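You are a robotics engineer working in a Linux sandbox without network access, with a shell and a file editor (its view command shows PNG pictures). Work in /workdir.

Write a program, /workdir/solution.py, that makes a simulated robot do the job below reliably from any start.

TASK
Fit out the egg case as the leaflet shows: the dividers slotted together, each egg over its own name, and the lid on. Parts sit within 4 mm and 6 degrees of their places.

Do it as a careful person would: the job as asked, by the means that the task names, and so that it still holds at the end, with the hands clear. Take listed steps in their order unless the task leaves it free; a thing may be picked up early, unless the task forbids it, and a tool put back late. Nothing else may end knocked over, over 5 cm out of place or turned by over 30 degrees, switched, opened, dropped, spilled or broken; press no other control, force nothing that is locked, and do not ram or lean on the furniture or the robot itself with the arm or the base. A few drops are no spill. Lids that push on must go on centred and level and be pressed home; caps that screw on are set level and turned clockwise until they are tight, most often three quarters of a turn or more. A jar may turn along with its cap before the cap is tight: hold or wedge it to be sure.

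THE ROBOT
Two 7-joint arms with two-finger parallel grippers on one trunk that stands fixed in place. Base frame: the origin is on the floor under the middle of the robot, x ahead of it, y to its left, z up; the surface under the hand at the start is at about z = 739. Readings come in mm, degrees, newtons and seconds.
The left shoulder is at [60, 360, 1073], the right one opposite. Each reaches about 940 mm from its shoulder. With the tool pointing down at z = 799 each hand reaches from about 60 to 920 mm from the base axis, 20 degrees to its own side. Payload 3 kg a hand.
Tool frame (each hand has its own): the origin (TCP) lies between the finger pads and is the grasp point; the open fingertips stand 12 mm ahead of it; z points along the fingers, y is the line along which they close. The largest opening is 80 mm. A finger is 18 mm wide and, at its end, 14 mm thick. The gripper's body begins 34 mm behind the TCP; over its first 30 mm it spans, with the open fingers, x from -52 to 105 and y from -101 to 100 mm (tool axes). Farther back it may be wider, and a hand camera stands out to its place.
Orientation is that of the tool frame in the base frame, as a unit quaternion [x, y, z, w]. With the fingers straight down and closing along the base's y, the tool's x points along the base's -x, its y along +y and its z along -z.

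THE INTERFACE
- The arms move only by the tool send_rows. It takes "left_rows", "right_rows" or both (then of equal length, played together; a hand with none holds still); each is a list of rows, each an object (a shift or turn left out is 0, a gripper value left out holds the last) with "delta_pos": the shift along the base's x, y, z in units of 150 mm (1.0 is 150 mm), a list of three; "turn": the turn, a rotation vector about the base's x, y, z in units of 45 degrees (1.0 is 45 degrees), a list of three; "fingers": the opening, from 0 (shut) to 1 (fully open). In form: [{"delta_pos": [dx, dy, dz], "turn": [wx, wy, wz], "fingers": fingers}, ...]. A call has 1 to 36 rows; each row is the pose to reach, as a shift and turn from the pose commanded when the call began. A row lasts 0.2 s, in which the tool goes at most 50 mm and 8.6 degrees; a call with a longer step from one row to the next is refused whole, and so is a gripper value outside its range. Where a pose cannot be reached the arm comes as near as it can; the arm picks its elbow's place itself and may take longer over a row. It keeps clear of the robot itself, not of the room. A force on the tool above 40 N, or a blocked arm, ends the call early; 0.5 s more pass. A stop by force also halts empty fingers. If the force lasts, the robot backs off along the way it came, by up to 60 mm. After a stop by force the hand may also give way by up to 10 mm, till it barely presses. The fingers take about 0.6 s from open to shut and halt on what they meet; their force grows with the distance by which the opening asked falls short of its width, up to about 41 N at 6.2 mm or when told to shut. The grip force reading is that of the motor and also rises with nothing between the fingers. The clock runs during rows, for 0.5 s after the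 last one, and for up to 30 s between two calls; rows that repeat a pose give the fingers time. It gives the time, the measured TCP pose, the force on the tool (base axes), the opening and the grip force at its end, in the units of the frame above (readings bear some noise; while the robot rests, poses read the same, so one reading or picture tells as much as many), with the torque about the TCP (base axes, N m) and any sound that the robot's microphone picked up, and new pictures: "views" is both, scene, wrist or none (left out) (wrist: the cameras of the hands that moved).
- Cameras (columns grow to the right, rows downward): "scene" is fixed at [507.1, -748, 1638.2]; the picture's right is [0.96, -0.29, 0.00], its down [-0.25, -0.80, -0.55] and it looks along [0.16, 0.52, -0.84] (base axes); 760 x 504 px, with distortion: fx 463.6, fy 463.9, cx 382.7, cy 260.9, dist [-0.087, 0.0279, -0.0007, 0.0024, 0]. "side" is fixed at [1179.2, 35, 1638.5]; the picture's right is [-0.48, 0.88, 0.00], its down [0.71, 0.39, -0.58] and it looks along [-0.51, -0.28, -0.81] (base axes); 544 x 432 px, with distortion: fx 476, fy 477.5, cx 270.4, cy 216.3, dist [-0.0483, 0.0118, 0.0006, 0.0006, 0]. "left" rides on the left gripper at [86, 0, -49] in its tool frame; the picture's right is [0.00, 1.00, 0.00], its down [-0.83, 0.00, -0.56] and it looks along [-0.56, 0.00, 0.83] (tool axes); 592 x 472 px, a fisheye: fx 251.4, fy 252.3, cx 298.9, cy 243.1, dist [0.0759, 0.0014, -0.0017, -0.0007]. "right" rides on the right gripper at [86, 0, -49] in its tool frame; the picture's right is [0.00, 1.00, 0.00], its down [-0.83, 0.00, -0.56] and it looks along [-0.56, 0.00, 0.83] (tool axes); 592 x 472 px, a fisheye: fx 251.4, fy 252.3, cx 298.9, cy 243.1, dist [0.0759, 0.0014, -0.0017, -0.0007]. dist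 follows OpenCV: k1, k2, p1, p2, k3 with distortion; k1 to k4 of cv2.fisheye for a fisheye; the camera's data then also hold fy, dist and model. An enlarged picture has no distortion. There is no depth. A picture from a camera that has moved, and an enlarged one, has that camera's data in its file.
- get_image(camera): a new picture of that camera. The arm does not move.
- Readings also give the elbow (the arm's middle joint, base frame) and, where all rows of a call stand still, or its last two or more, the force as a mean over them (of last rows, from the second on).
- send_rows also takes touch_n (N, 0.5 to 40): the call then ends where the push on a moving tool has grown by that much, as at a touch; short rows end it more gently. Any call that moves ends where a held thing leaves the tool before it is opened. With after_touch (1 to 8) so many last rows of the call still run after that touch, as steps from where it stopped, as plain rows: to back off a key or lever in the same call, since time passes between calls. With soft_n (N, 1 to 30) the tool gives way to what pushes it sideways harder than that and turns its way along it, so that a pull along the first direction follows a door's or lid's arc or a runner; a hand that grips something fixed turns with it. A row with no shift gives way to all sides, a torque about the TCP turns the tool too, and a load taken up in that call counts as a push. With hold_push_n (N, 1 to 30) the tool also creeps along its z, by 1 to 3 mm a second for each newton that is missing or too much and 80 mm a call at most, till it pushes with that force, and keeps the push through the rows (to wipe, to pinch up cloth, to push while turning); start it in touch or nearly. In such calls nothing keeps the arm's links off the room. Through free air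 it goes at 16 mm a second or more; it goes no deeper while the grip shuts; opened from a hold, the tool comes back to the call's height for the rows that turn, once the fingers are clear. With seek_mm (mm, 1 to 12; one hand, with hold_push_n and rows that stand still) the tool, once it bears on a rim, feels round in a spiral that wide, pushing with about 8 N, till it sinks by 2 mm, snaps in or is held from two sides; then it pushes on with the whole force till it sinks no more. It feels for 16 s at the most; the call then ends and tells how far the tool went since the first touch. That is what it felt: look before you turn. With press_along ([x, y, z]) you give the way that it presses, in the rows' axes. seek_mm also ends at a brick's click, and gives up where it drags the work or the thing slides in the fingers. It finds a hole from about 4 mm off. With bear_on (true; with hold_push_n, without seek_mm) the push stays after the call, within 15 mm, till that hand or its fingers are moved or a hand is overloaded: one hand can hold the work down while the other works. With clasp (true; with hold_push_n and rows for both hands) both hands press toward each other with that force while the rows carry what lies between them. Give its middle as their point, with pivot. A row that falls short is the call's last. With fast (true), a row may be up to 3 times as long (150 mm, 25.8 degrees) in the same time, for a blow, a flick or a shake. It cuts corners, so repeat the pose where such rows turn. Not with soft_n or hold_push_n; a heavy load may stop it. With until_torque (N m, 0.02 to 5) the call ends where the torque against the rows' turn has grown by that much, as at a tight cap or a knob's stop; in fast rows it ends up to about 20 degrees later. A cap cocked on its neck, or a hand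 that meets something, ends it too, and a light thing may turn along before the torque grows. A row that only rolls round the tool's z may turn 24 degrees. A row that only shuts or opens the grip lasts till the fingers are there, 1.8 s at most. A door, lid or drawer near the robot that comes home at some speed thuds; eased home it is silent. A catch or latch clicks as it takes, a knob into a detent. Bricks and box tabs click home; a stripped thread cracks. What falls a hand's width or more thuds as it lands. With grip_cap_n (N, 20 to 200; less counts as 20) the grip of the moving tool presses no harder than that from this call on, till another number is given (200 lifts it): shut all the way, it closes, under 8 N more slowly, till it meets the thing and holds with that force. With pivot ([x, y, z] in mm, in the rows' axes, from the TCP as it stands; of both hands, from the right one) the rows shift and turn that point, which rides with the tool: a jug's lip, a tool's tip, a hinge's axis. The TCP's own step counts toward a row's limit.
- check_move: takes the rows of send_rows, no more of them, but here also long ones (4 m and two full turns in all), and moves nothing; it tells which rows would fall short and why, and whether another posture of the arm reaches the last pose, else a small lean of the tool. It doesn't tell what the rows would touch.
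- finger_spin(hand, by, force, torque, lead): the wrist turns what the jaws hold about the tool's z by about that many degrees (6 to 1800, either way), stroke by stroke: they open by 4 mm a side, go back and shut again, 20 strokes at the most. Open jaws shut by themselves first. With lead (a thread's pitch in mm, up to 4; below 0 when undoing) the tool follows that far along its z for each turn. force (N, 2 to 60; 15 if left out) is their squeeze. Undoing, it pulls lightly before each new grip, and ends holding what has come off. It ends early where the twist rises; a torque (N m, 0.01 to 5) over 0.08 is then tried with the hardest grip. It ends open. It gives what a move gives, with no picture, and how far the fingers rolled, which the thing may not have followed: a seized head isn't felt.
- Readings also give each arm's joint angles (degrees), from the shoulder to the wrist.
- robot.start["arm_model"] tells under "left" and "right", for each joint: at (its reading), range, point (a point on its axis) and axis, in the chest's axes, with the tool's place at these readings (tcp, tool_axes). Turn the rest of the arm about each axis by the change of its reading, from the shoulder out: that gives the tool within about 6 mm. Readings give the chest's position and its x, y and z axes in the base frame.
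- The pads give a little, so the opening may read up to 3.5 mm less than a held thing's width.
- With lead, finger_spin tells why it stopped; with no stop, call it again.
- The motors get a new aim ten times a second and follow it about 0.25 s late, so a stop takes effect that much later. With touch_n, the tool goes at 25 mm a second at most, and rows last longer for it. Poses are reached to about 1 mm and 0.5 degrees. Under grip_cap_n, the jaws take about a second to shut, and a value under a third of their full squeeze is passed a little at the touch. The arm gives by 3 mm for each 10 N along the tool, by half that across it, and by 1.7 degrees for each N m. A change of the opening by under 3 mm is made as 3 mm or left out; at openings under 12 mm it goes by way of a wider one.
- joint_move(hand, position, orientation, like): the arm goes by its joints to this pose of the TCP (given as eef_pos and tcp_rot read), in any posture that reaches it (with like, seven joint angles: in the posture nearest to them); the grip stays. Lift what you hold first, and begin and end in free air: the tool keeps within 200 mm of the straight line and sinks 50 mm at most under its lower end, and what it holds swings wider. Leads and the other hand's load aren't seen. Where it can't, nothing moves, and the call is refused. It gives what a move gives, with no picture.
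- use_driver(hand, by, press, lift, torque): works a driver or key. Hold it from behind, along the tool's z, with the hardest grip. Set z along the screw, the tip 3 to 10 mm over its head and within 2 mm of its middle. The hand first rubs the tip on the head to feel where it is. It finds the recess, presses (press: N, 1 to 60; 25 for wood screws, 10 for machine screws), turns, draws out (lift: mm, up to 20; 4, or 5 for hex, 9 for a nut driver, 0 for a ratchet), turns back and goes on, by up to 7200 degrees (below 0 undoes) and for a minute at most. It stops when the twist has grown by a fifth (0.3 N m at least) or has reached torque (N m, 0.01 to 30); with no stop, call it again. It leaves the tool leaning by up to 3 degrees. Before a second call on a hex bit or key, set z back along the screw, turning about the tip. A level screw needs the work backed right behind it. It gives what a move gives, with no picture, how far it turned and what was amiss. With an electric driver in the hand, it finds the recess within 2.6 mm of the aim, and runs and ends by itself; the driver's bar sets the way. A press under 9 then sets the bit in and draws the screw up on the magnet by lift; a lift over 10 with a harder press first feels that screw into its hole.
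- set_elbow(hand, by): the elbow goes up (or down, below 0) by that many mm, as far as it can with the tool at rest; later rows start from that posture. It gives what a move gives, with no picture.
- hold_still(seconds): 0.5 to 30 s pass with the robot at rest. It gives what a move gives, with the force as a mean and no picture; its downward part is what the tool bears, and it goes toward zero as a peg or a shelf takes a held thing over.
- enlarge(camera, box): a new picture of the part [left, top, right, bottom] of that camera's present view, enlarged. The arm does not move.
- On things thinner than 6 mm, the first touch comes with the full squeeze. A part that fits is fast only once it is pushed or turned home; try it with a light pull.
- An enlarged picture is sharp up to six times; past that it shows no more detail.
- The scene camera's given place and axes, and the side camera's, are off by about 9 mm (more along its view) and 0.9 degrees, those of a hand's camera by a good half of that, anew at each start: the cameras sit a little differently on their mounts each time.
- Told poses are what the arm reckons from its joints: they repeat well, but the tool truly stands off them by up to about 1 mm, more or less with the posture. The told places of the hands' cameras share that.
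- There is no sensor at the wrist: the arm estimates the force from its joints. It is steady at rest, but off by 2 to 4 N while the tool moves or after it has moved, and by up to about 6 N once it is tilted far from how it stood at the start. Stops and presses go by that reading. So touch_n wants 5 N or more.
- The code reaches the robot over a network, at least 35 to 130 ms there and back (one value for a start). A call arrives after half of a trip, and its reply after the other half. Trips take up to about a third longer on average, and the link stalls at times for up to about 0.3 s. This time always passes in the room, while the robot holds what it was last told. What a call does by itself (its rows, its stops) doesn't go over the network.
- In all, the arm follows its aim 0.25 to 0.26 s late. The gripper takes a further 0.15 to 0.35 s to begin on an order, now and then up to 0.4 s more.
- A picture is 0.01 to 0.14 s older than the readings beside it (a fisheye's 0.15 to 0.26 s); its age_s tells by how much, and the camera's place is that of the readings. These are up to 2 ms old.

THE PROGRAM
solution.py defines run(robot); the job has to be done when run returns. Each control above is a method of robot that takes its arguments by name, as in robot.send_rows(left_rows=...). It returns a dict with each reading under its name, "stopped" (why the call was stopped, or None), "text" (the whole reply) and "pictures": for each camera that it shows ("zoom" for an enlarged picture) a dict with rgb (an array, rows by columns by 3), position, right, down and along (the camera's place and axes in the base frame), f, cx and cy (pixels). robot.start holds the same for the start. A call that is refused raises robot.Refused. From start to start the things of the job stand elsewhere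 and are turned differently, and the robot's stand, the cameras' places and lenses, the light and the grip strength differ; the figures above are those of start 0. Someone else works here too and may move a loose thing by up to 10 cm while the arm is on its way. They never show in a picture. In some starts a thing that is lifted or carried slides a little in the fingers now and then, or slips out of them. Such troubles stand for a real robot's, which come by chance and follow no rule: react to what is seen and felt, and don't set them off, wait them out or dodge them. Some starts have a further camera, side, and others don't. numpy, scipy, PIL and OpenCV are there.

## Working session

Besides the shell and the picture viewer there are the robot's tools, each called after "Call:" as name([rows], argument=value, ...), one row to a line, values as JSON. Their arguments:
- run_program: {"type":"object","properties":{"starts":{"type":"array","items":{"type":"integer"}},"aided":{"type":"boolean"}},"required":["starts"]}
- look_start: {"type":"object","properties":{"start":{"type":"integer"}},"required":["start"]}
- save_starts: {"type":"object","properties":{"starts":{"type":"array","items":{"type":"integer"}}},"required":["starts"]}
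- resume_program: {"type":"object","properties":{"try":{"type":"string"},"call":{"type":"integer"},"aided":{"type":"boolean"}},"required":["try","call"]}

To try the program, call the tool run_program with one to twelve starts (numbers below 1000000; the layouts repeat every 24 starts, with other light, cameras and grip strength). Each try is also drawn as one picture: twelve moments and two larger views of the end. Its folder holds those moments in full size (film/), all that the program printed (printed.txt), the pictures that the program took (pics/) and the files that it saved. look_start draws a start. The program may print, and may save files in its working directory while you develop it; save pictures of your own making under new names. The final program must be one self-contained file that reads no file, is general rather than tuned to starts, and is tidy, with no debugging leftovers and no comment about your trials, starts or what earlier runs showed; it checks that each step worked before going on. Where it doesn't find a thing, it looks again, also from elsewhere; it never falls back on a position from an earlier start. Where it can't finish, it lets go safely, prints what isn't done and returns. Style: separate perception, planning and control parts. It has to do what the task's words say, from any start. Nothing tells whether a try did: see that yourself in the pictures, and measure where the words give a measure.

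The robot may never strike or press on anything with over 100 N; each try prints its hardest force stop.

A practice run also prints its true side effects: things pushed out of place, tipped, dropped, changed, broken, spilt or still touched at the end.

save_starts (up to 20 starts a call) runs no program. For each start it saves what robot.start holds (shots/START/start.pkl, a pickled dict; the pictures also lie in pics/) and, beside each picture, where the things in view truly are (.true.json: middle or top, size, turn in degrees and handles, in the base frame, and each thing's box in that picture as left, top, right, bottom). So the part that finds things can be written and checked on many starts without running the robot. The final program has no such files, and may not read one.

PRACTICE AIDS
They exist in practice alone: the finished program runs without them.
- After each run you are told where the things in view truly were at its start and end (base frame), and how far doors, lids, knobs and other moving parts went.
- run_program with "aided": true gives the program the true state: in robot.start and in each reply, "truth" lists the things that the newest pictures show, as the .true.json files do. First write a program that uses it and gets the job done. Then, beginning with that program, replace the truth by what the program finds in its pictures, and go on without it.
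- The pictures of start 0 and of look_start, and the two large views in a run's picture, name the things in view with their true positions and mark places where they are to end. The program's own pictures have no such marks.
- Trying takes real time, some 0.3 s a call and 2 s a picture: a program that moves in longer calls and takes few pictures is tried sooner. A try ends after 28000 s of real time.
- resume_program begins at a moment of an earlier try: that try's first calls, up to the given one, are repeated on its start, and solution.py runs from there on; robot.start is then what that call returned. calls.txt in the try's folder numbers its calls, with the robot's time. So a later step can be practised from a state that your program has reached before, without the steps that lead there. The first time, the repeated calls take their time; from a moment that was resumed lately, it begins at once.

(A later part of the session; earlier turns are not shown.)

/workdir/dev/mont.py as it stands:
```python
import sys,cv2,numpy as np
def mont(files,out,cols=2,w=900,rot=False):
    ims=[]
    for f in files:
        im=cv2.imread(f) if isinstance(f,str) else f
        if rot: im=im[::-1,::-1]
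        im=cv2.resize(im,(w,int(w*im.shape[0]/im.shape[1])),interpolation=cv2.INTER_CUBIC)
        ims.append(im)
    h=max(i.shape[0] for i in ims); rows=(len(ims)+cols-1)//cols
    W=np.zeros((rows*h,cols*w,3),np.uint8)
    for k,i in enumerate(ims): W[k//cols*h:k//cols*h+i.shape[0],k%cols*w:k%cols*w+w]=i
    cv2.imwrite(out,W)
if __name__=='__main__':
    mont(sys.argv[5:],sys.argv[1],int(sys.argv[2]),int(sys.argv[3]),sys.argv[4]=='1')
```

View /workdir/pics/a.png

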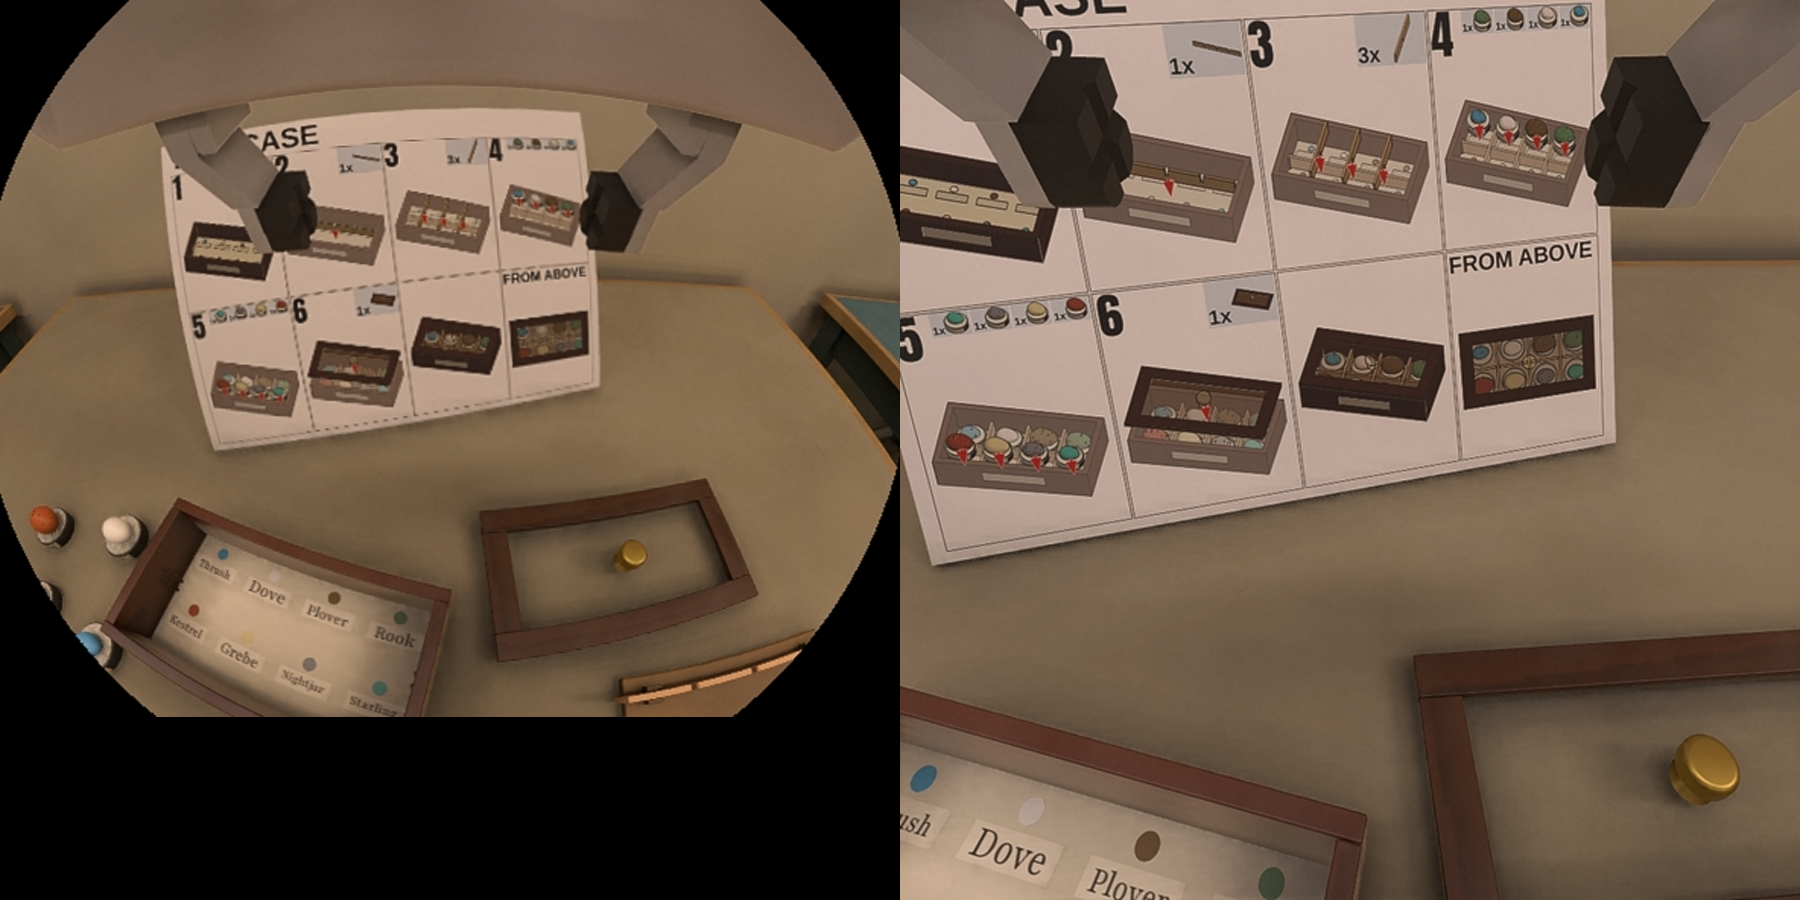

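View /workdir/pics/b.png

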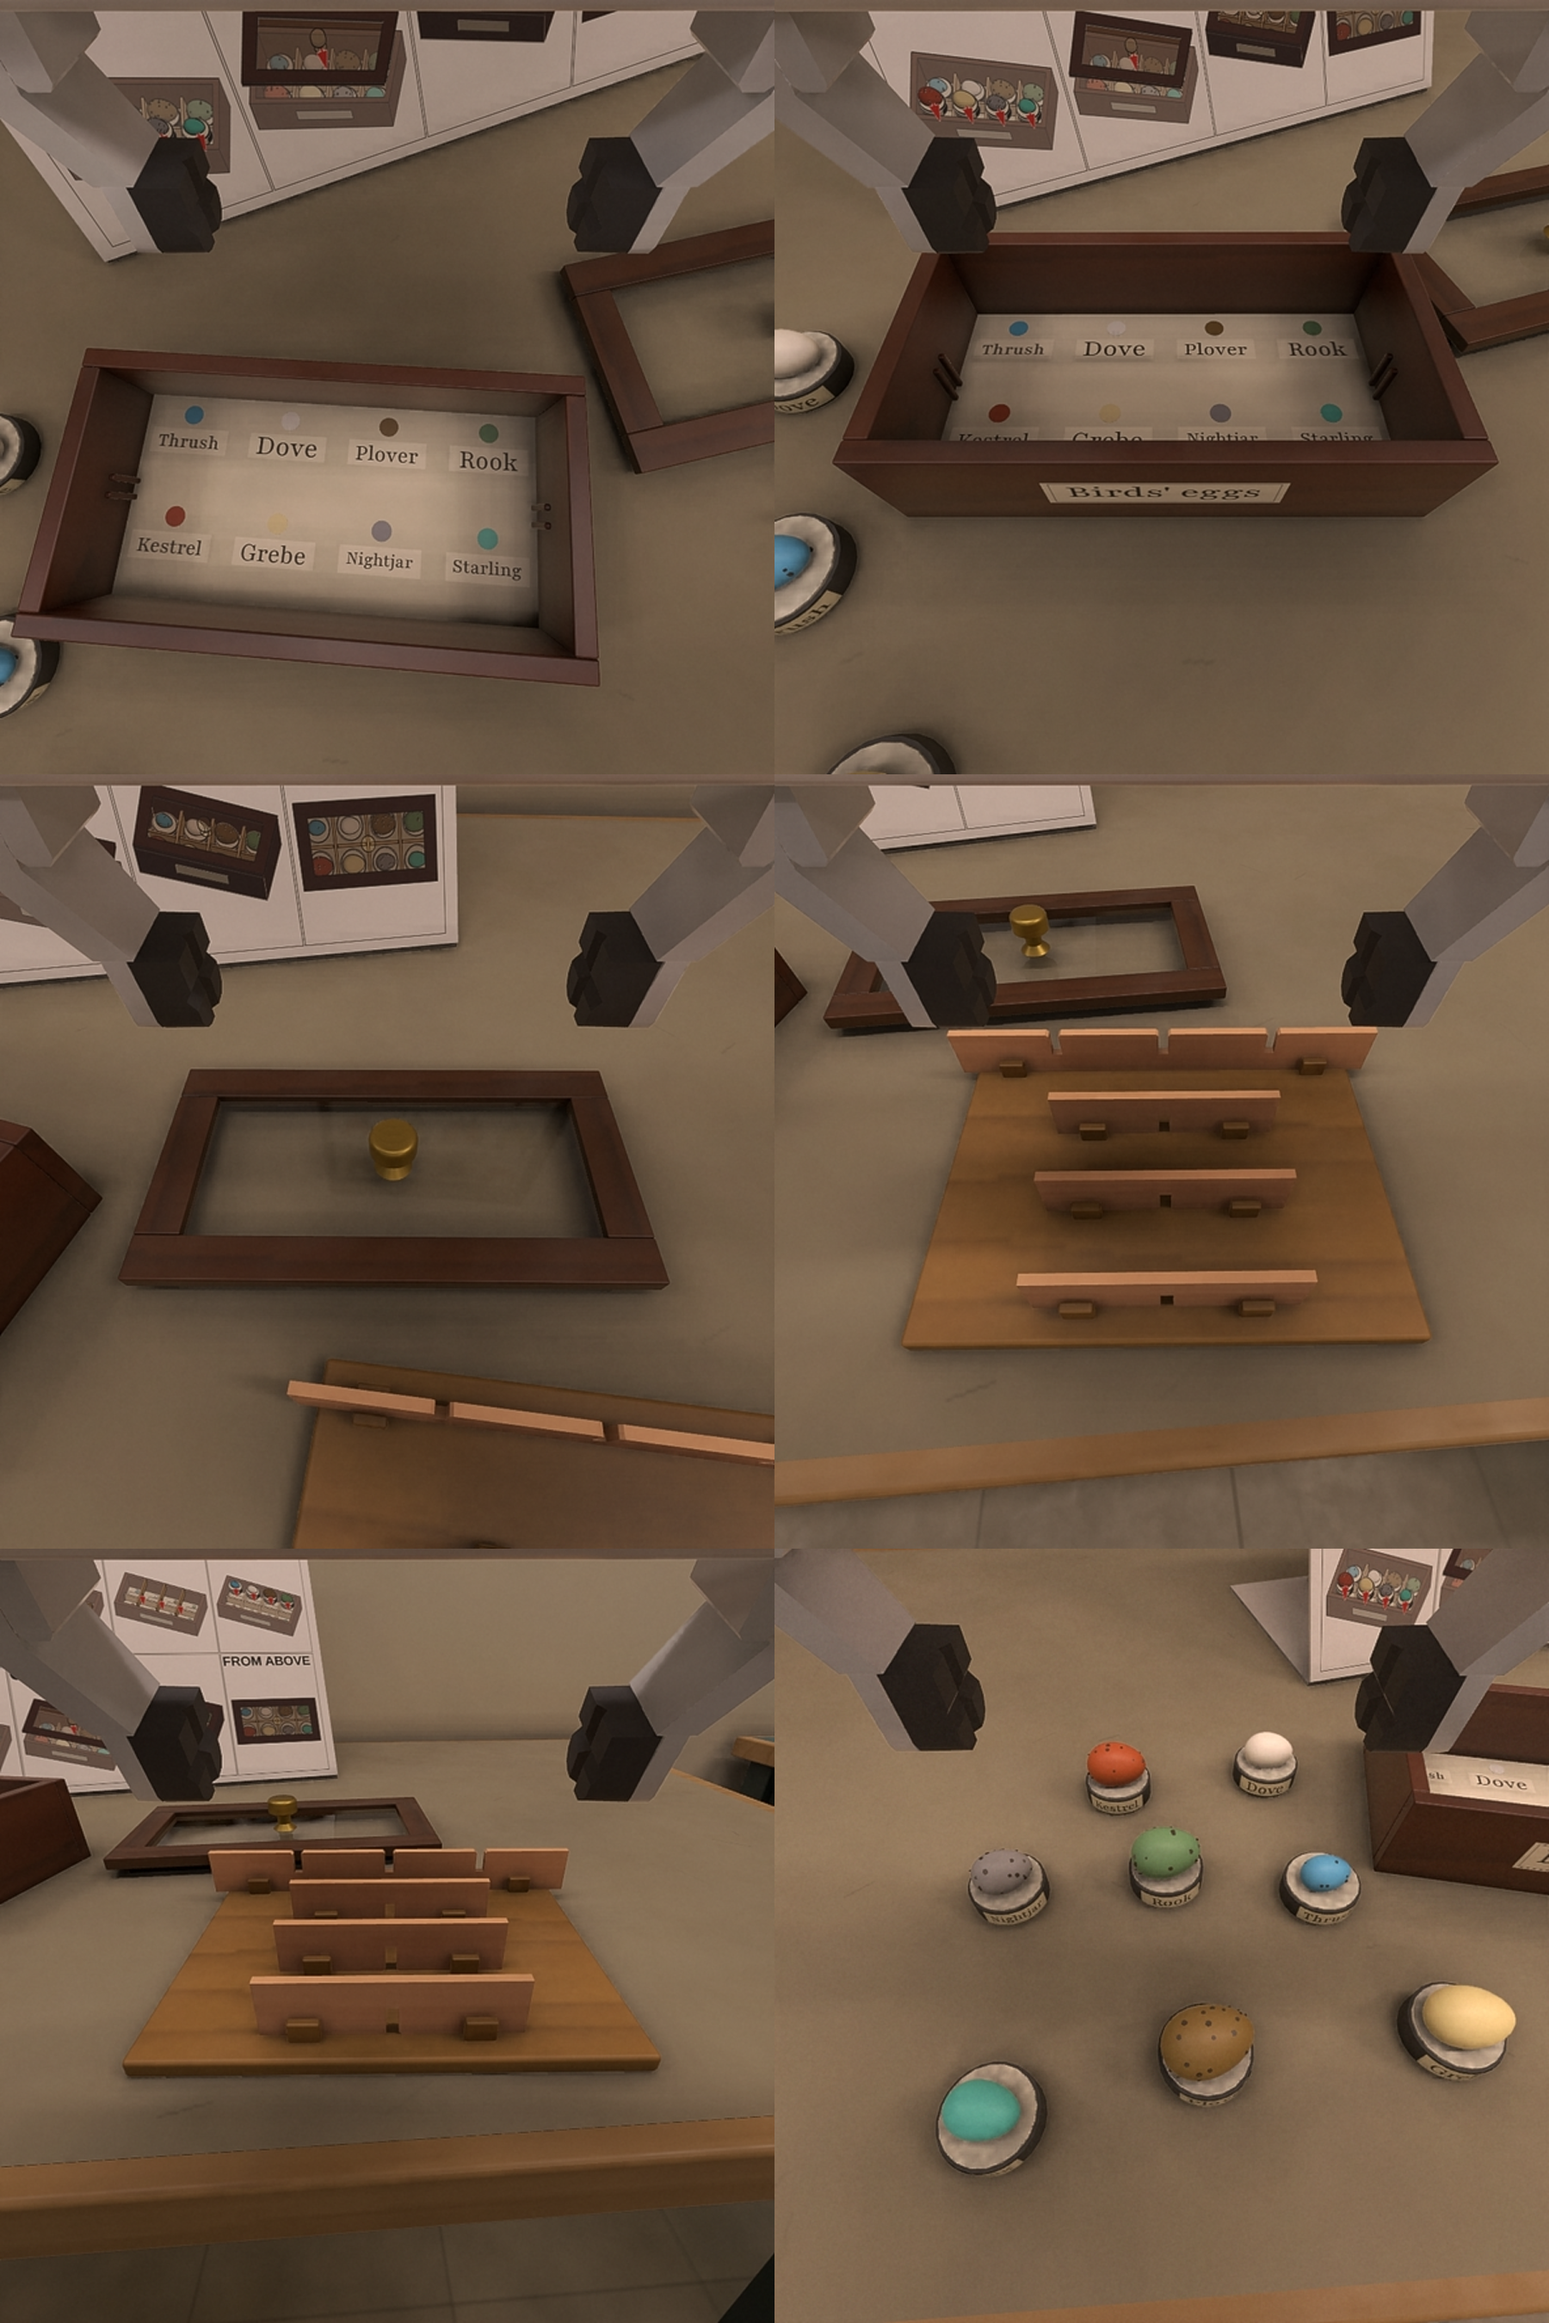

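View /workdir/runs/003_start0/leafs.png

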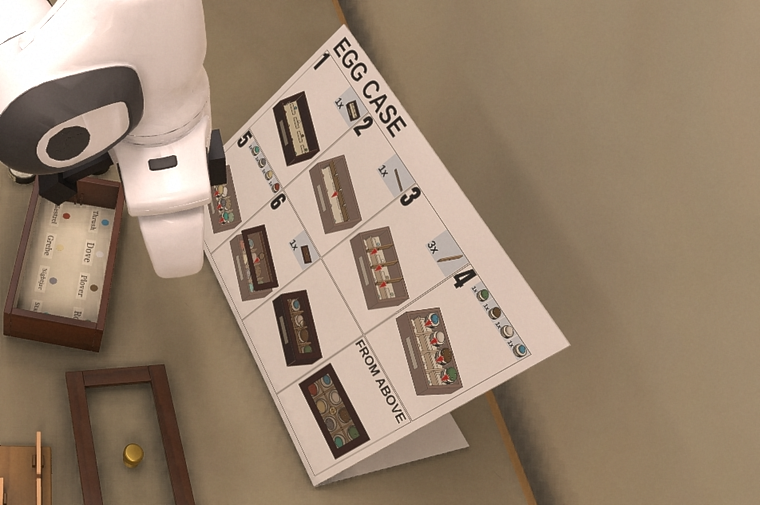

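```bash
cd /workdir; cat > dev/base0.py <<'E'
import numpy as np, pickle, cv2, time
from scipy.spatial.transform import Rotation as Rot
def down(yaw,pitch=0,roll=0):
    return Rot.from_euler('z',yaw,degrees=True)*Rot.from_euler('x',roll,degrees=True)*Rot.from_euler('y',180+pitch,degrees=True)
class A:
    def __init__(s,robot):
        s.r=robot; s.last=robot.start; s.n=0
        if 'left_eef_pos' not in s.last: s.last=robot.hold_still(seconds=0.5)
        s.cmd={h:s.pose(h) for h in('left','right')}
    def pose(s,h): return np.array(s.last[h+'_eef_pos']),Rot.from_quat(s.last[h+'_tcp_rot'])
    def go(s,h,p,R=None,fingers=None,step=45,hold=3,**kw):
        p0,R0=s.cmd[h]; R=R0 if R is None else R
        d=np.array(p,float)-p0; w=(R*R0.inv()).as_rotvec(degrees=True)
        n=int(max(1,np.ceil(np.linalg.norm(d)/step),np.ceil(np.linalg.norm(w)/8)))
        rows=[{'delta_pos':list(d*(i+1)/n/150),'turn':list(w*(i+1)/n/45)} for i in range(n)]
        rows+=[dict(rows[-1]) for _ in range(hold)]
        if fingers is not None:
            for r in rows: r['fingers']=fingers/80
        s.last=s.r.send_rows(**{h+'_rows':rows},**kw)
        l=s.last
        s.cmd[h]=(np.array(p,float),R) if not l['stopped'] and np.linalg.norm(s.pose(h)[0]-p)<15 else s.pose(h)
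        print(h,'go',np.round(p,1),'err',np.round(l[h+'_eef_pos']-np.array(p),1),np.round((s.pose(h)[1]*R.inv()).as_rotvec(degrees=True),2),'F',l[h+'_ft_force'],l[h+'_width'],l['stopped'],l['clock'])
        return s.last
    def grip(s,h,w,**kw):
        s.last=s.r.send_rows(**{h+'_rows':[{'fingers':w/80}]},**kw)
        l=s.last
        print(h,'grip',w,l[h+'_width'],l[h+'_grip_force'],l[h+'_ft_force'],l['clock'])
    def pic(s,cam,name,box=None):
        r=s.r.get_image(camera=cam) if box is None else s.r.enlarge(camera=cam,box=box)
        p=list(r['pictures'].values())[0]
        pickle.dump(dict(pic=p,cam=cam,box=box,truth=r.get('truth'),last={k:v for k,v in s.last.items() if k!='pictures'}),open(name+'.pkl','wb'))
        cv2.imwrite(name+'.png',p['rgb'][...,::-1])
        return r
    def box(s,h,P,m=5):
        p,R=s.pose(h); q=R.inv().apply(np.array(P,float)-p)-[86,0,-49]
        c=q@np.array([[0,1,0],[-.827,0,-.5622],[-.5622,0,.827]]).T
        r=np.hypot(c[:,0],c[:,1]); t=np.arctan2(r,c[:,2]); d=t*(1+.0759*t*t)/r
        u=np.c_[298.9+251.4*c[:,0]*d,243.1+252.3*c[:,1]*d]
        return [int(max(0,u[:,0].min()-m)),int(max(0,u[:,1].min()-m)),int(min(592,u[:,0].max()+m)),int(min(472,u[:,1].max()+m))]
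    def zoom(s,h,name,c,rad):
        P=np.array(c)+rad*np.r_[np.eye(3),-np.eye(3)]
        return s.pic(h,name,s.box(h,P))
    def cam_at(s,h,target,dist,yaw=0,pitch=0,roll=0,off=0):
        R=down(yaw,pitch,roll)
        a=np.radians(34.2-off)
        c=np.array(target,float)-dist*R.apply([-np.sin(a),0,np.cos(a)])
        return s.go(h,c-R.apply([86,0,-49]),R)
E
cat dev/base0.py > solution.py; cat >> solution.py <<'E'
def run(robot):
    a=A(robot)
    a.go('left',[526,330,1077])
    C=[763,-199,765]
    k=0
    for dist,yaw,pitch,roll,off in [(260,-28,0,0,25),(190,-28,0,0,25),(200,-75,0,0,20),(200,-118,0,0,20),(200,20,0,0,20),(200,62,0,0,20),(230,-28,-20,0,15),(230,-28,0,20,20),(230,-28,0,-20,20),(350,-28,0,0,15)]:
        a.cam_at('right',C,dist,yaw,pitch,roll,off)
        print(a.last['right_joint angles'])
        a.pic('right',f'c{k}'); a.zoom('right',f'cz{k}',C,135); k+=1
    u=np.array([np.cos(np.radians(-118)),np.sin(np.radians(-118)),0])
    rib=np.array([763,-199,760])-100*u
    a.cam_at('right',rib,170,62,0,0,5); a.zoom('right','rib0',rib,25); a.pic('right','rib0w')
    a.cam_at('right',rib,160,-28,0,0,30); a.zoom('right','rib1',rib,25); a.pic('right','rib1w')
    a.go('right',[600,-150,1000],down(90))
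    a.cam_at('left',[600,-150,1010],230,-90,-50)
    a.go('right',[600,-150,1000],down(90))
    a.zoom('left','fing0',[600,-150,1015],75)
    a.pic('right','own80',[150,220,450,370])
    a.grip('right',30)
    a.zoom('left','fing1',[600,-150,1015],45)
    a.pic('right','own30',[200,220,400,370])
    a.grip('right',0)
    a.zoom('left','fing2',[600,-150,1015],35)
    a.pic('right','own0',[230,220,370,370])
    a.go('right',[600,-150,1000],down(0))
    a.zoom('left','fing3',[600,-150,1015],45)
    a.pic('left','fing3w')
    print(a.last['text'])
    print(robot.check_move(right_rows=[{'delta_pos':[1,0,0]},{'delta_pos':[3,0,-1]}]))
E
```

```text
(no output)
```

Call:
run_program(starts=[0], aided=true)

```text
start 0: the program ran to its end; ended at 51 s after 52 calls; force stops 0; side effects: none; picture: runs/004_start0/film.png
truly, at the start (base frame, mm): egg case middle [763.0, -199.0, 767.0], turned -118.0 degrees; long divider middle [626.0, -509.0, 759.0], turned -108.0 degrees; short divider middle [512.0, -473.0, 759.0], turned -108.0 degrees; short divider middle [550.0, -485.0, 759.0], turned -108.0 degrees; short divider middle [588.0, -497.0, 759.0], turned -108.0 degrees; boxed thrush egg middle [758.0, -32.0, 755.0], turned -99.0 degrees; boxed dove egg middle [859.0, -45.0, 756.0], turned -113.0 degrees; boxed plover egg middle [691.0, 60.0, 760.0], turned -90.0 degrees; boxed rook egg middle [795.0, 46.0, 759.0], turned -97.0 degrees; boxed kestrel egg middle [874.0, 54.0, 759.0], turned -109.0 degrees; boxed grebe egg middle [667.0, -51.0, 758.0], turned -110.0 degrees; boxed nightjar egg middle [811.0, 133.0, 757.0], turned -84.0 degrees; boxed starling egg middle [693.0, 154.0, 756.0], turned -116.0 degrees; glazed lid middle [749.0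, -464.0, 756.0], turned -101.0 degrees; divider rack middle [569.0, -491.0, 748.0], turned -108.0 degrees
truly, at the end (base frame, mm): egg case middle [763.0, -199.0, 767.0], turned -118.0 degrees; long divider middle [626.0, -509.0, 759.0], turned -108.0 degrees; short divider middle [512.0, -473.0, 759.0], turned -108.0 degrees; short divider middle [550.0, -485.0, 759.0], turned -108.0 degrees; short divider middle [588.0, -497.0, 759.0], turned -108.0 degrees; boxed thrush egg middle [758.0, -32.0, 755.0], turned -99.0 degrees; boxed dove egg middle [859.0, -45.0, 756.0], turned -113.0 degrees; boxed plover egg middle [691.0, 60.0, 760.0], turned -90.0 degrees; boxed rook egg middle [795.0, 46.0, 759.0], turned -97.0 degrees; boxed kestrel egg middle [874.0, 54.0, 759.0], turned -109.0 degrees; boxed grebe egg middle [667.0, -51.0, 758.0], turned -110.0 degrees; boxed nightjar egg middle [811.0, 133.0, 757.0], turned -84.0 degrees; boxed starling egg middle [693.0, 154.0, 756.0], turned -116.0 degrees; glazed lid middle [749.0, -464.0, 756.0], turned -101.0 degrees; divider rack middle [569.0, -491.0, 748.0], turned -108.0 degrees
would fall short: row 2 (row 2: the arm is stretched; short by 241.0 mm and 0.0 degrees; no clear posture reaches the last pose from here)', 'right hand would fall short': 'row 2 (row 2: the arm is stretched; short by 241.0 mm and 0.0 degrees; no clear posture reaches the last pose from here)', 'truth': [{'name': 'egg case', 'centre': [763.0, -199.0, 767.0], 'size': [222.0, 118.0, 56.0], 'yaw': -118.0, 'tilt': 0, 'foot_top_z': [739.0, 795.0]}, {'name': 'long divider', 'centre': [626.0, -509.0, 759.0], 'size': [203.0, 4.0, 24.0], 'yaw': -108.0, 'tilt': 0, 'foot_top_z': [747.0, 771.0]}, {'name': 'short divider', 'centre': [512.0, -473.0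, 759.0], 'size': [98.0, 4.0, 24.0], 'yaw': -108.0, 'tilt': 0, 'foot_top_z': [747.0, 771.0]}, {'name': 'short divider', 'centre': [550.0, -485.0, 759.0], 'size': [98.0, 4.0, 24.0], 'yaw': -108.0, 'tilt': 0, 'foot_top_z': [747.0, 771.0]}, {'name': 'short divider', 'centre': [588.0, -497.0, 759.0], 'size': [98.0, 4.0, 24.0], 'yaw': -108.0, 'tilt': 0, 'foot_top_z': [747.0, 771.0]}, {'name': 'boxed thrush egg', 'centre': [758.0, -32.0, 755.0], 'size': [42.0, 42.0, 31.0], 'yaw': -99.0, 'tilt': 0, 'foot_top_z': [739.0, 770.0]}, {'name': 'boxed dove egg', 'centre': [859.0, -45.0, 756.0], 'size': [42.0, 42.0, 34.0], 'yaw': -113.0, 'tilt': 0, 'foot_top_z': [739.0, 773.0]}, {'name': 'boxed plover egg', 'centre': [691.0, 60.0, 760.0], 'size': [42.0, 42.0, 41.0], 'yaw': -90.0, 'tilt': 0, 'foot_top_z': [739.0, 780.0]}, {'name': 'boxed rook egg', 'centre': [795.0, 46.0, 759.0], 'size': [42.0, 42.0, 39.0], 'yaw': -97.0, 'tilt': 0, 'foot_top_z': [739.0, 778.0]}, {'name': 'boxed kestrel egg', 'centre': [874.0, 54.0, 759.0], 'size': [42.0, 42.0, 38.0], 'yaw': -109.0, 'tilt': 0, 'foot_top_z': [739.0, 778.0]}, {'name': 'boxed grebe egg', 'centre': [667.0, -51.0, 758.0], 'size': [42.0, 42.0, 38.0], 'yaw': -110.0, 'tilt': 0, 'foot_top_z': [739.0, 777.0]}, {'name': 'boxed nightjar egg', 'centre': [811.0, 133.0, 757.0], 'size': [42.0, 42.0, 35.0], 'yaw': -84.0, 'tilt': 0, 'foot_top_z': [739.0, 774.0]}, {'name': 'boxed starling egg', 'centre': [693.0, 154.0, 756.0], 'size': [42.0, 42.0, 33.0], 'yaw': -116.0, 'tilt': 0, 'foot_top_z': [739.0, 773.0]}, {'name': 'glazed lid', 'centre': [749.0, -464.0, 756.0], 'size': [222.0, 118.0, 34.0], 'yaw': -101.0, 'tilt': 0, 'foot_top_z': [739.0, 773.0]}, {'name': 'divider rack', 'centre': [569.0, -491.0, 748.0], 'size': [190.0, 150.0, 17.0], 'yaw': -108.0, 'tilt':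 0, 'foot_top_z': [739.0, 756.0]}], 'pictures': {}}
```

```bash
cd /workdir; R=runs/004_start0; cut -c1-260 $R/printed.txt | grep -v '^left_\|^right_'; python3 dev/mont.py pics/a.png 3 600 1 $R/fing0.png $R/fing1.png $R/fing2.png $R/fing3.png $R/rib0.png $R/rib1.png $R/own80.png $R/own30.png $R/own0.png
```

```text
left go [ 526  330 1077] err [ 0.1 -0.2 -0.1] [0. 0. 0.] F [0.5, 0.1, -0.7] 80.0 None 2.0
right go [ 802.2 -219.9  972.7] err [-0.4  0.2 -0.4] [-0.22  0.06 -0.24] F [-0.6, 2.2, -0.3] 80.0 None 4.8
[9.0, 44.3, 2.6, 67.0, -2.1, 68.9, 39.9]
right go [ 812.1 -225.1  903.6] err [-0.  -0.3  0.1] [-0.11  0.03 -0.24] F [1.2, -0.8, -0.2] 80.0 None 6.5
[8.7, 50.6, 2.3, 66.2, -2.1, 63.4, 39.4]
right go [ 772.6 -234.7  909.9] err [-0.3 -0.2 -0.3] [ 0.04 -0.32  0.11] F [2.7, 1.4, -1.5] 80.0 None 9.1
[14.5, 40.8, -5.9, 82.8, 4.7, 56.3, 82.3]
right go [ 745.7 -231.6  909.9] err [-0.2 -0.6 -0.1] [ 0.26  0.02 -0.15] F [0.2, 0.7, -2.1] 80.0 None 11.7
[29.7, 38.4, -23.5, 90.4, 17.9, 54.9, 118.5]
right go [ 797.7 -186.4  909.9] err [-0.3 -0.4 -0.3] [ 0.34  0.06 -0.08] F [0.5, 1.2, -1.8] 80.0 None 16.7
[11.8, 48.4, 2.1, 69.1, -1.4, 62.5, -6.1]
right go [ 780.3 -166.4  909.9] err [-0.  -0.1 -0.1] [-0.12  0.2  -0.15] F [-0.4, 1.7, -1.3] 80.0 None 19.3
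[8.5, 46.1, 9.4, 73.8, -7.8, 60.9, -43.0]
right go [ 720.8 -176.6  926.6] err [-0.4 -0.3  0.2] [ 0.03  0.04 -0.1 ] F [0.8, 2.8, -1.1] 80.0 None 23.1
[33.6, 28.7, -17.8, 107.0, -11.4, 32.1, 55.9]
right go [ 761.2 -265.4  928.5] err [-0.5 -0.1  0. ] [-0.07 -0.01  0.15] F [0.4, 2.0, -0.8] 80.0 None 25.2
[1.9, 31.9, 3.8, 98.1, 22.5, 41.2, 16.9]
right go [ 817.1 -160.3  928.5] err [ -9.9 -17.   -0.7] [ 5.39 -3.03 -0.08] F [-1.4, 2.6, -0.9] 80.0 None 27.4
[18.8, 69.9, -8.8, 26.7, -1.9, 93.0, 43.3]
right go [ 737.3 -185.3 1046.5] err [0.2 0.5 0.5] [ 0.19  0.31 -0.13] F [0.5, 1.9, 0.4] 80.0 None 29.9
[20.0, 28.8, -7.2, 81.7, 4.0, 70.0, 40.4]
right go [ 811.4 -108.   859.4] err [-0.5 -0.2  0.6] [-0.14  0.45 -0.15] F [-0.3, 1.6, -0.2] 80.0 None 33.7
right go [ 875.5 -145.6  870.6] err [-45.   24.4  -7.3] [6.000e-02 2.300e-01 6.016e+01] F [-0.5, 3.8, -1.9] 80.0 None 35.5
right go [ 600 -150 1000] err [-0.4  0.4  0.1] [-0.    0.   -0.32] F [0.5, 2.4, -2.9] 80.0 None 38.9
left go [ 600.   -14.  1067.6] err [0.2 0.2 0.5] [ 0.09  0.04 -0.11] F [-0.3, -1.4, 0.0] 80.0 None 42.7
right go [ 600 -150 1000] err [-0.3  0.2  0. ] [-0.    0.   -0.32] F [0.6, 0.3, -1.9] 80.0 None 44.1
right grip 30 30.1 0.1 [0.5, 0.3, -1.8] 45.7
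right grip 0 0.0 32.1 [0.6, 0.2, -1.7] 47.1
right go [ 600 -150 1000] err [ 0.  -0.5  0.4] [ 0.11 -0.23 -0.23] F [0.6, 1.0, 0.2] 0.0 None 50.9
clock: 50.9
right joints allow a turn about the tool's z of: [100.0, -230.0]
chest position: [0.0, 0.0, 1072.9]
chest axes: [[1.0, 0.0, 0.0], [0.0, 1.0, 0.0], [0.0, 0.0, 1.0]]
{'stopped': None, 'text': 'right hand would fall short: row 2 (row 2: the arm is stretched; short by 241.0 mm and 0.0 degrees; no clear posture reaches the last pose from here)', 'right hand would fall short': 'row 2 (row 2: the arm is stretched; short by 241.
```

View /workdir/pics/a.png

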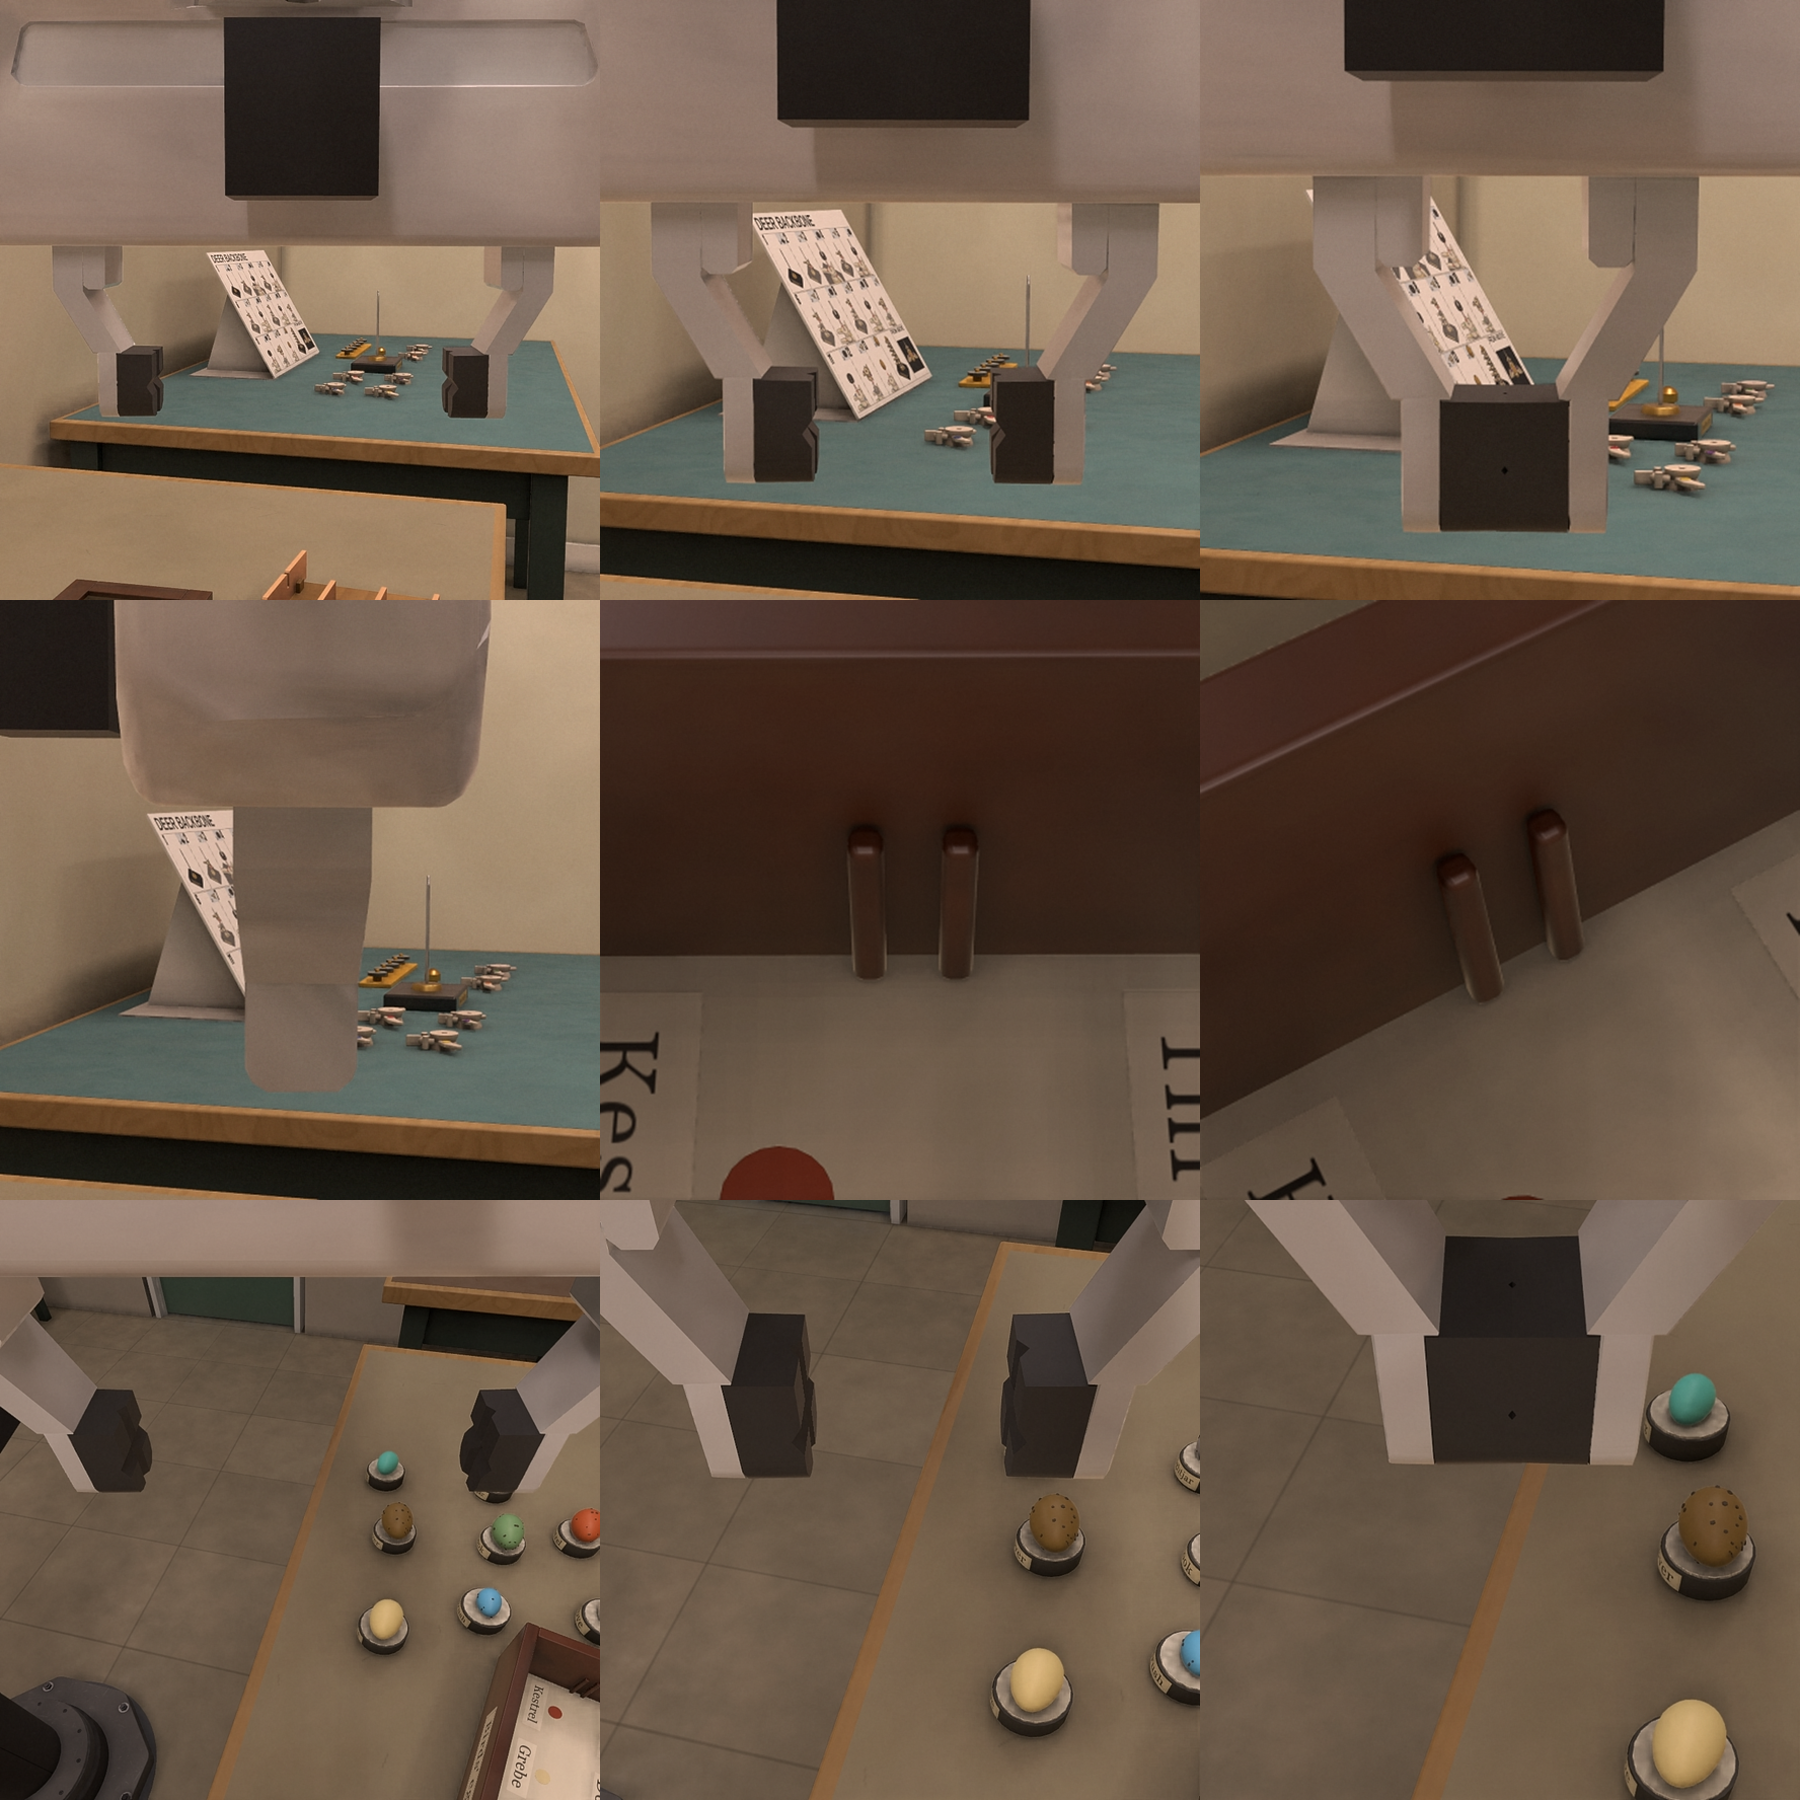

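```bash
cd /workdir; cat > dev/m1.py <<'E'
import pickle,numpy as np,cv2
from scipy.spatial.transform import Rotation as Rot
np.set_printoptions(precision=2,suppress=True,linewidth=200)
ims=[]
N=np.array([[0,1,0],[-.827,0,-.5622],[-.5622,0,.827]]).T
for s in range(12):
    d=pickle.load(open(f'shots/{s}/start.pkl','rb'))
    for h in('left','right'):
        p=d['pictures'][h]; R=Rot.from_quat(d[h+'_tcp_rot'])
        M=R.inv().as_matrix()@np.c_[p['right'],p['down'],p['along']]
        print(s,h,R.inv().apply(p['position']-d[h+'_eef_pos']),Rot.from_matrix(M@N.T).as_rotvec(degrees=True),p['f'],p['cx'],p['cy'],p['dist'])
        ims.append(p['rgb'][280:440,80:520,::-1])
W=np.vstack([np.hstack(ims[i:i+4]) for i in range(0,24,4)])
cv2.imwrite('pics/a.png',W)
E
python3 dev/m1.py
```

```text
0 left [ 85.6    0.57 -48.4 ] [0.02 0.   0.07] 251.4 298.9 243.1 [ 0.08  0.   -0.   -0.  ]
0 right [ 84.6    1.34 -47.47] [0.   0.02 0.06] 251.4 298.9 243.1 [ 0.08  0.   -0.   -0.  ]
1 left [ 85.9    0.32 -48.4 ] [ 0.01 -0.04 -0.04] 251.4 298.9 243.1 [ 0.08  0.   -0.   -0.  ]
1 right [ 84.8   0.7 -47.8] [ 0.01 -0.05 -0.04] 251.4 298.9 243.1 [ 0.08  0.   -0.   -0.  ]
2 left [ 85.7   0.5 -48.9] [ 0.05  0.03 -0.11] 251.4 298.9 243.1 [ 0.08  0.   -0.   -0.  ]
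2 right [ 86.     1.13 -46.73] [ 0.05 -0.02 -0.11] 251.4 298.9 243.1 [ 0.08  0.   -0.   -0.  ]
3 left [ 85.7   0.5 -48.2] [ 0.06 -0.02  0.02] 251.4 298.9 243.1 [ 0.08  0.   -0.   -0.  ]
3 right [ 84.7   1.1 -47.5] [ 0.1  -0.05 -0.06] 251.4 298.9 243.1 [ 0.08  0.   -0.   -0.  ]
4 left [ 85.6   0.5 -48.4] [ 0.    0.01 -0.02] 251.4 298.9 243.1 [ 0.08  0.   -0.   -0.  ]
4 right [ 84.5    1.03 -47.93] [ 0.02 -0.01 -0.06] 251.4 298.9 243.1 [ 0.08  0.   -0.   -0.  ]
5 left [ 85.4   0.7 -48.4] [0.04 0.01 0.03] 251.4 298.9 243.1 [ 0.08  0.   -0.   -0.  ]
5 right [ 84.7    0.73 -47.73] [ 0.09 -0.03 -0.06] 251.4 298.9 243.1 [ 0.08  0.   -0.   -0.  ]
6 left [ 85.7   0.6 -48.6] [-0.05 -0.06  0.  ] 251.4 298.9 243.1 [ 0.08  0.   -0.   -0.  ]
6 right [ 84.7   1.1 -47.8] [-0.1  -0.09 -0.03] 251.4 298.9 243.1 [ 0.08  0.   -0.   -0.  ]
7 left [ 85.7   0.6 -48.6] [-0.11 -0.02  0.04] 251.4 298.9 243.1 [ 0.08  0.   -0.   -0.  ]
7 right [ 84.6   0.8 -47.9] [-0.15  0.01  0.06] 251.4 298.9 243.1 [ 0.08  0.   -0.   -0.  ]
8 left [ 85.9    0.47 -48.73] [-0.05 -0.07  0.05] 251.4 298.9 243.1 [ 0.08  0.   -0.   -0.  ]
8 right [ 84.7   1.  -48. ] [-0.03 -0.03  0.01] 251.4 298.9 243.1 [ 0.08  0.   -0.   -0.  ]
9 left [ 85.6   0.7 -48.5] [ 0.06 -0.02 -0.04] 251.4 298.9 243.1 [ 0.08  0.   -0.   -0.  ]
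9 right [ 84.4   1.  -47.8] [ 0.05 -0.07 -0.05] 251.4 298.9 243.1 [ 0.08  0.   -0.   -0.  ]
10 left [ 85.7    0.67 -48.2 ] [-0.01  0.03 -0.01] 251.4 298.9 243.1 [ 0.08  0.   -0.   -0.  ]
10 right [ 84.6    1.14 -47.7 ] [-0.01 -0.02 -0.07] 251.4 298.9 243.1 [ 0.08  0.   -0.   -0.  ]
11 left [ 85.5   0.5 -48.6] [-0.05 -0.01 -0.02] 251.4 298.9 243.1 [ 0.08  0.   -0.   -0.  ]
11 right [ 84.7   1.  -47.8] [ 0.01 -0.07 -0.01] 251.4 298.9 243.1 [ 0.08  0.   -0.   -0.  ]
```

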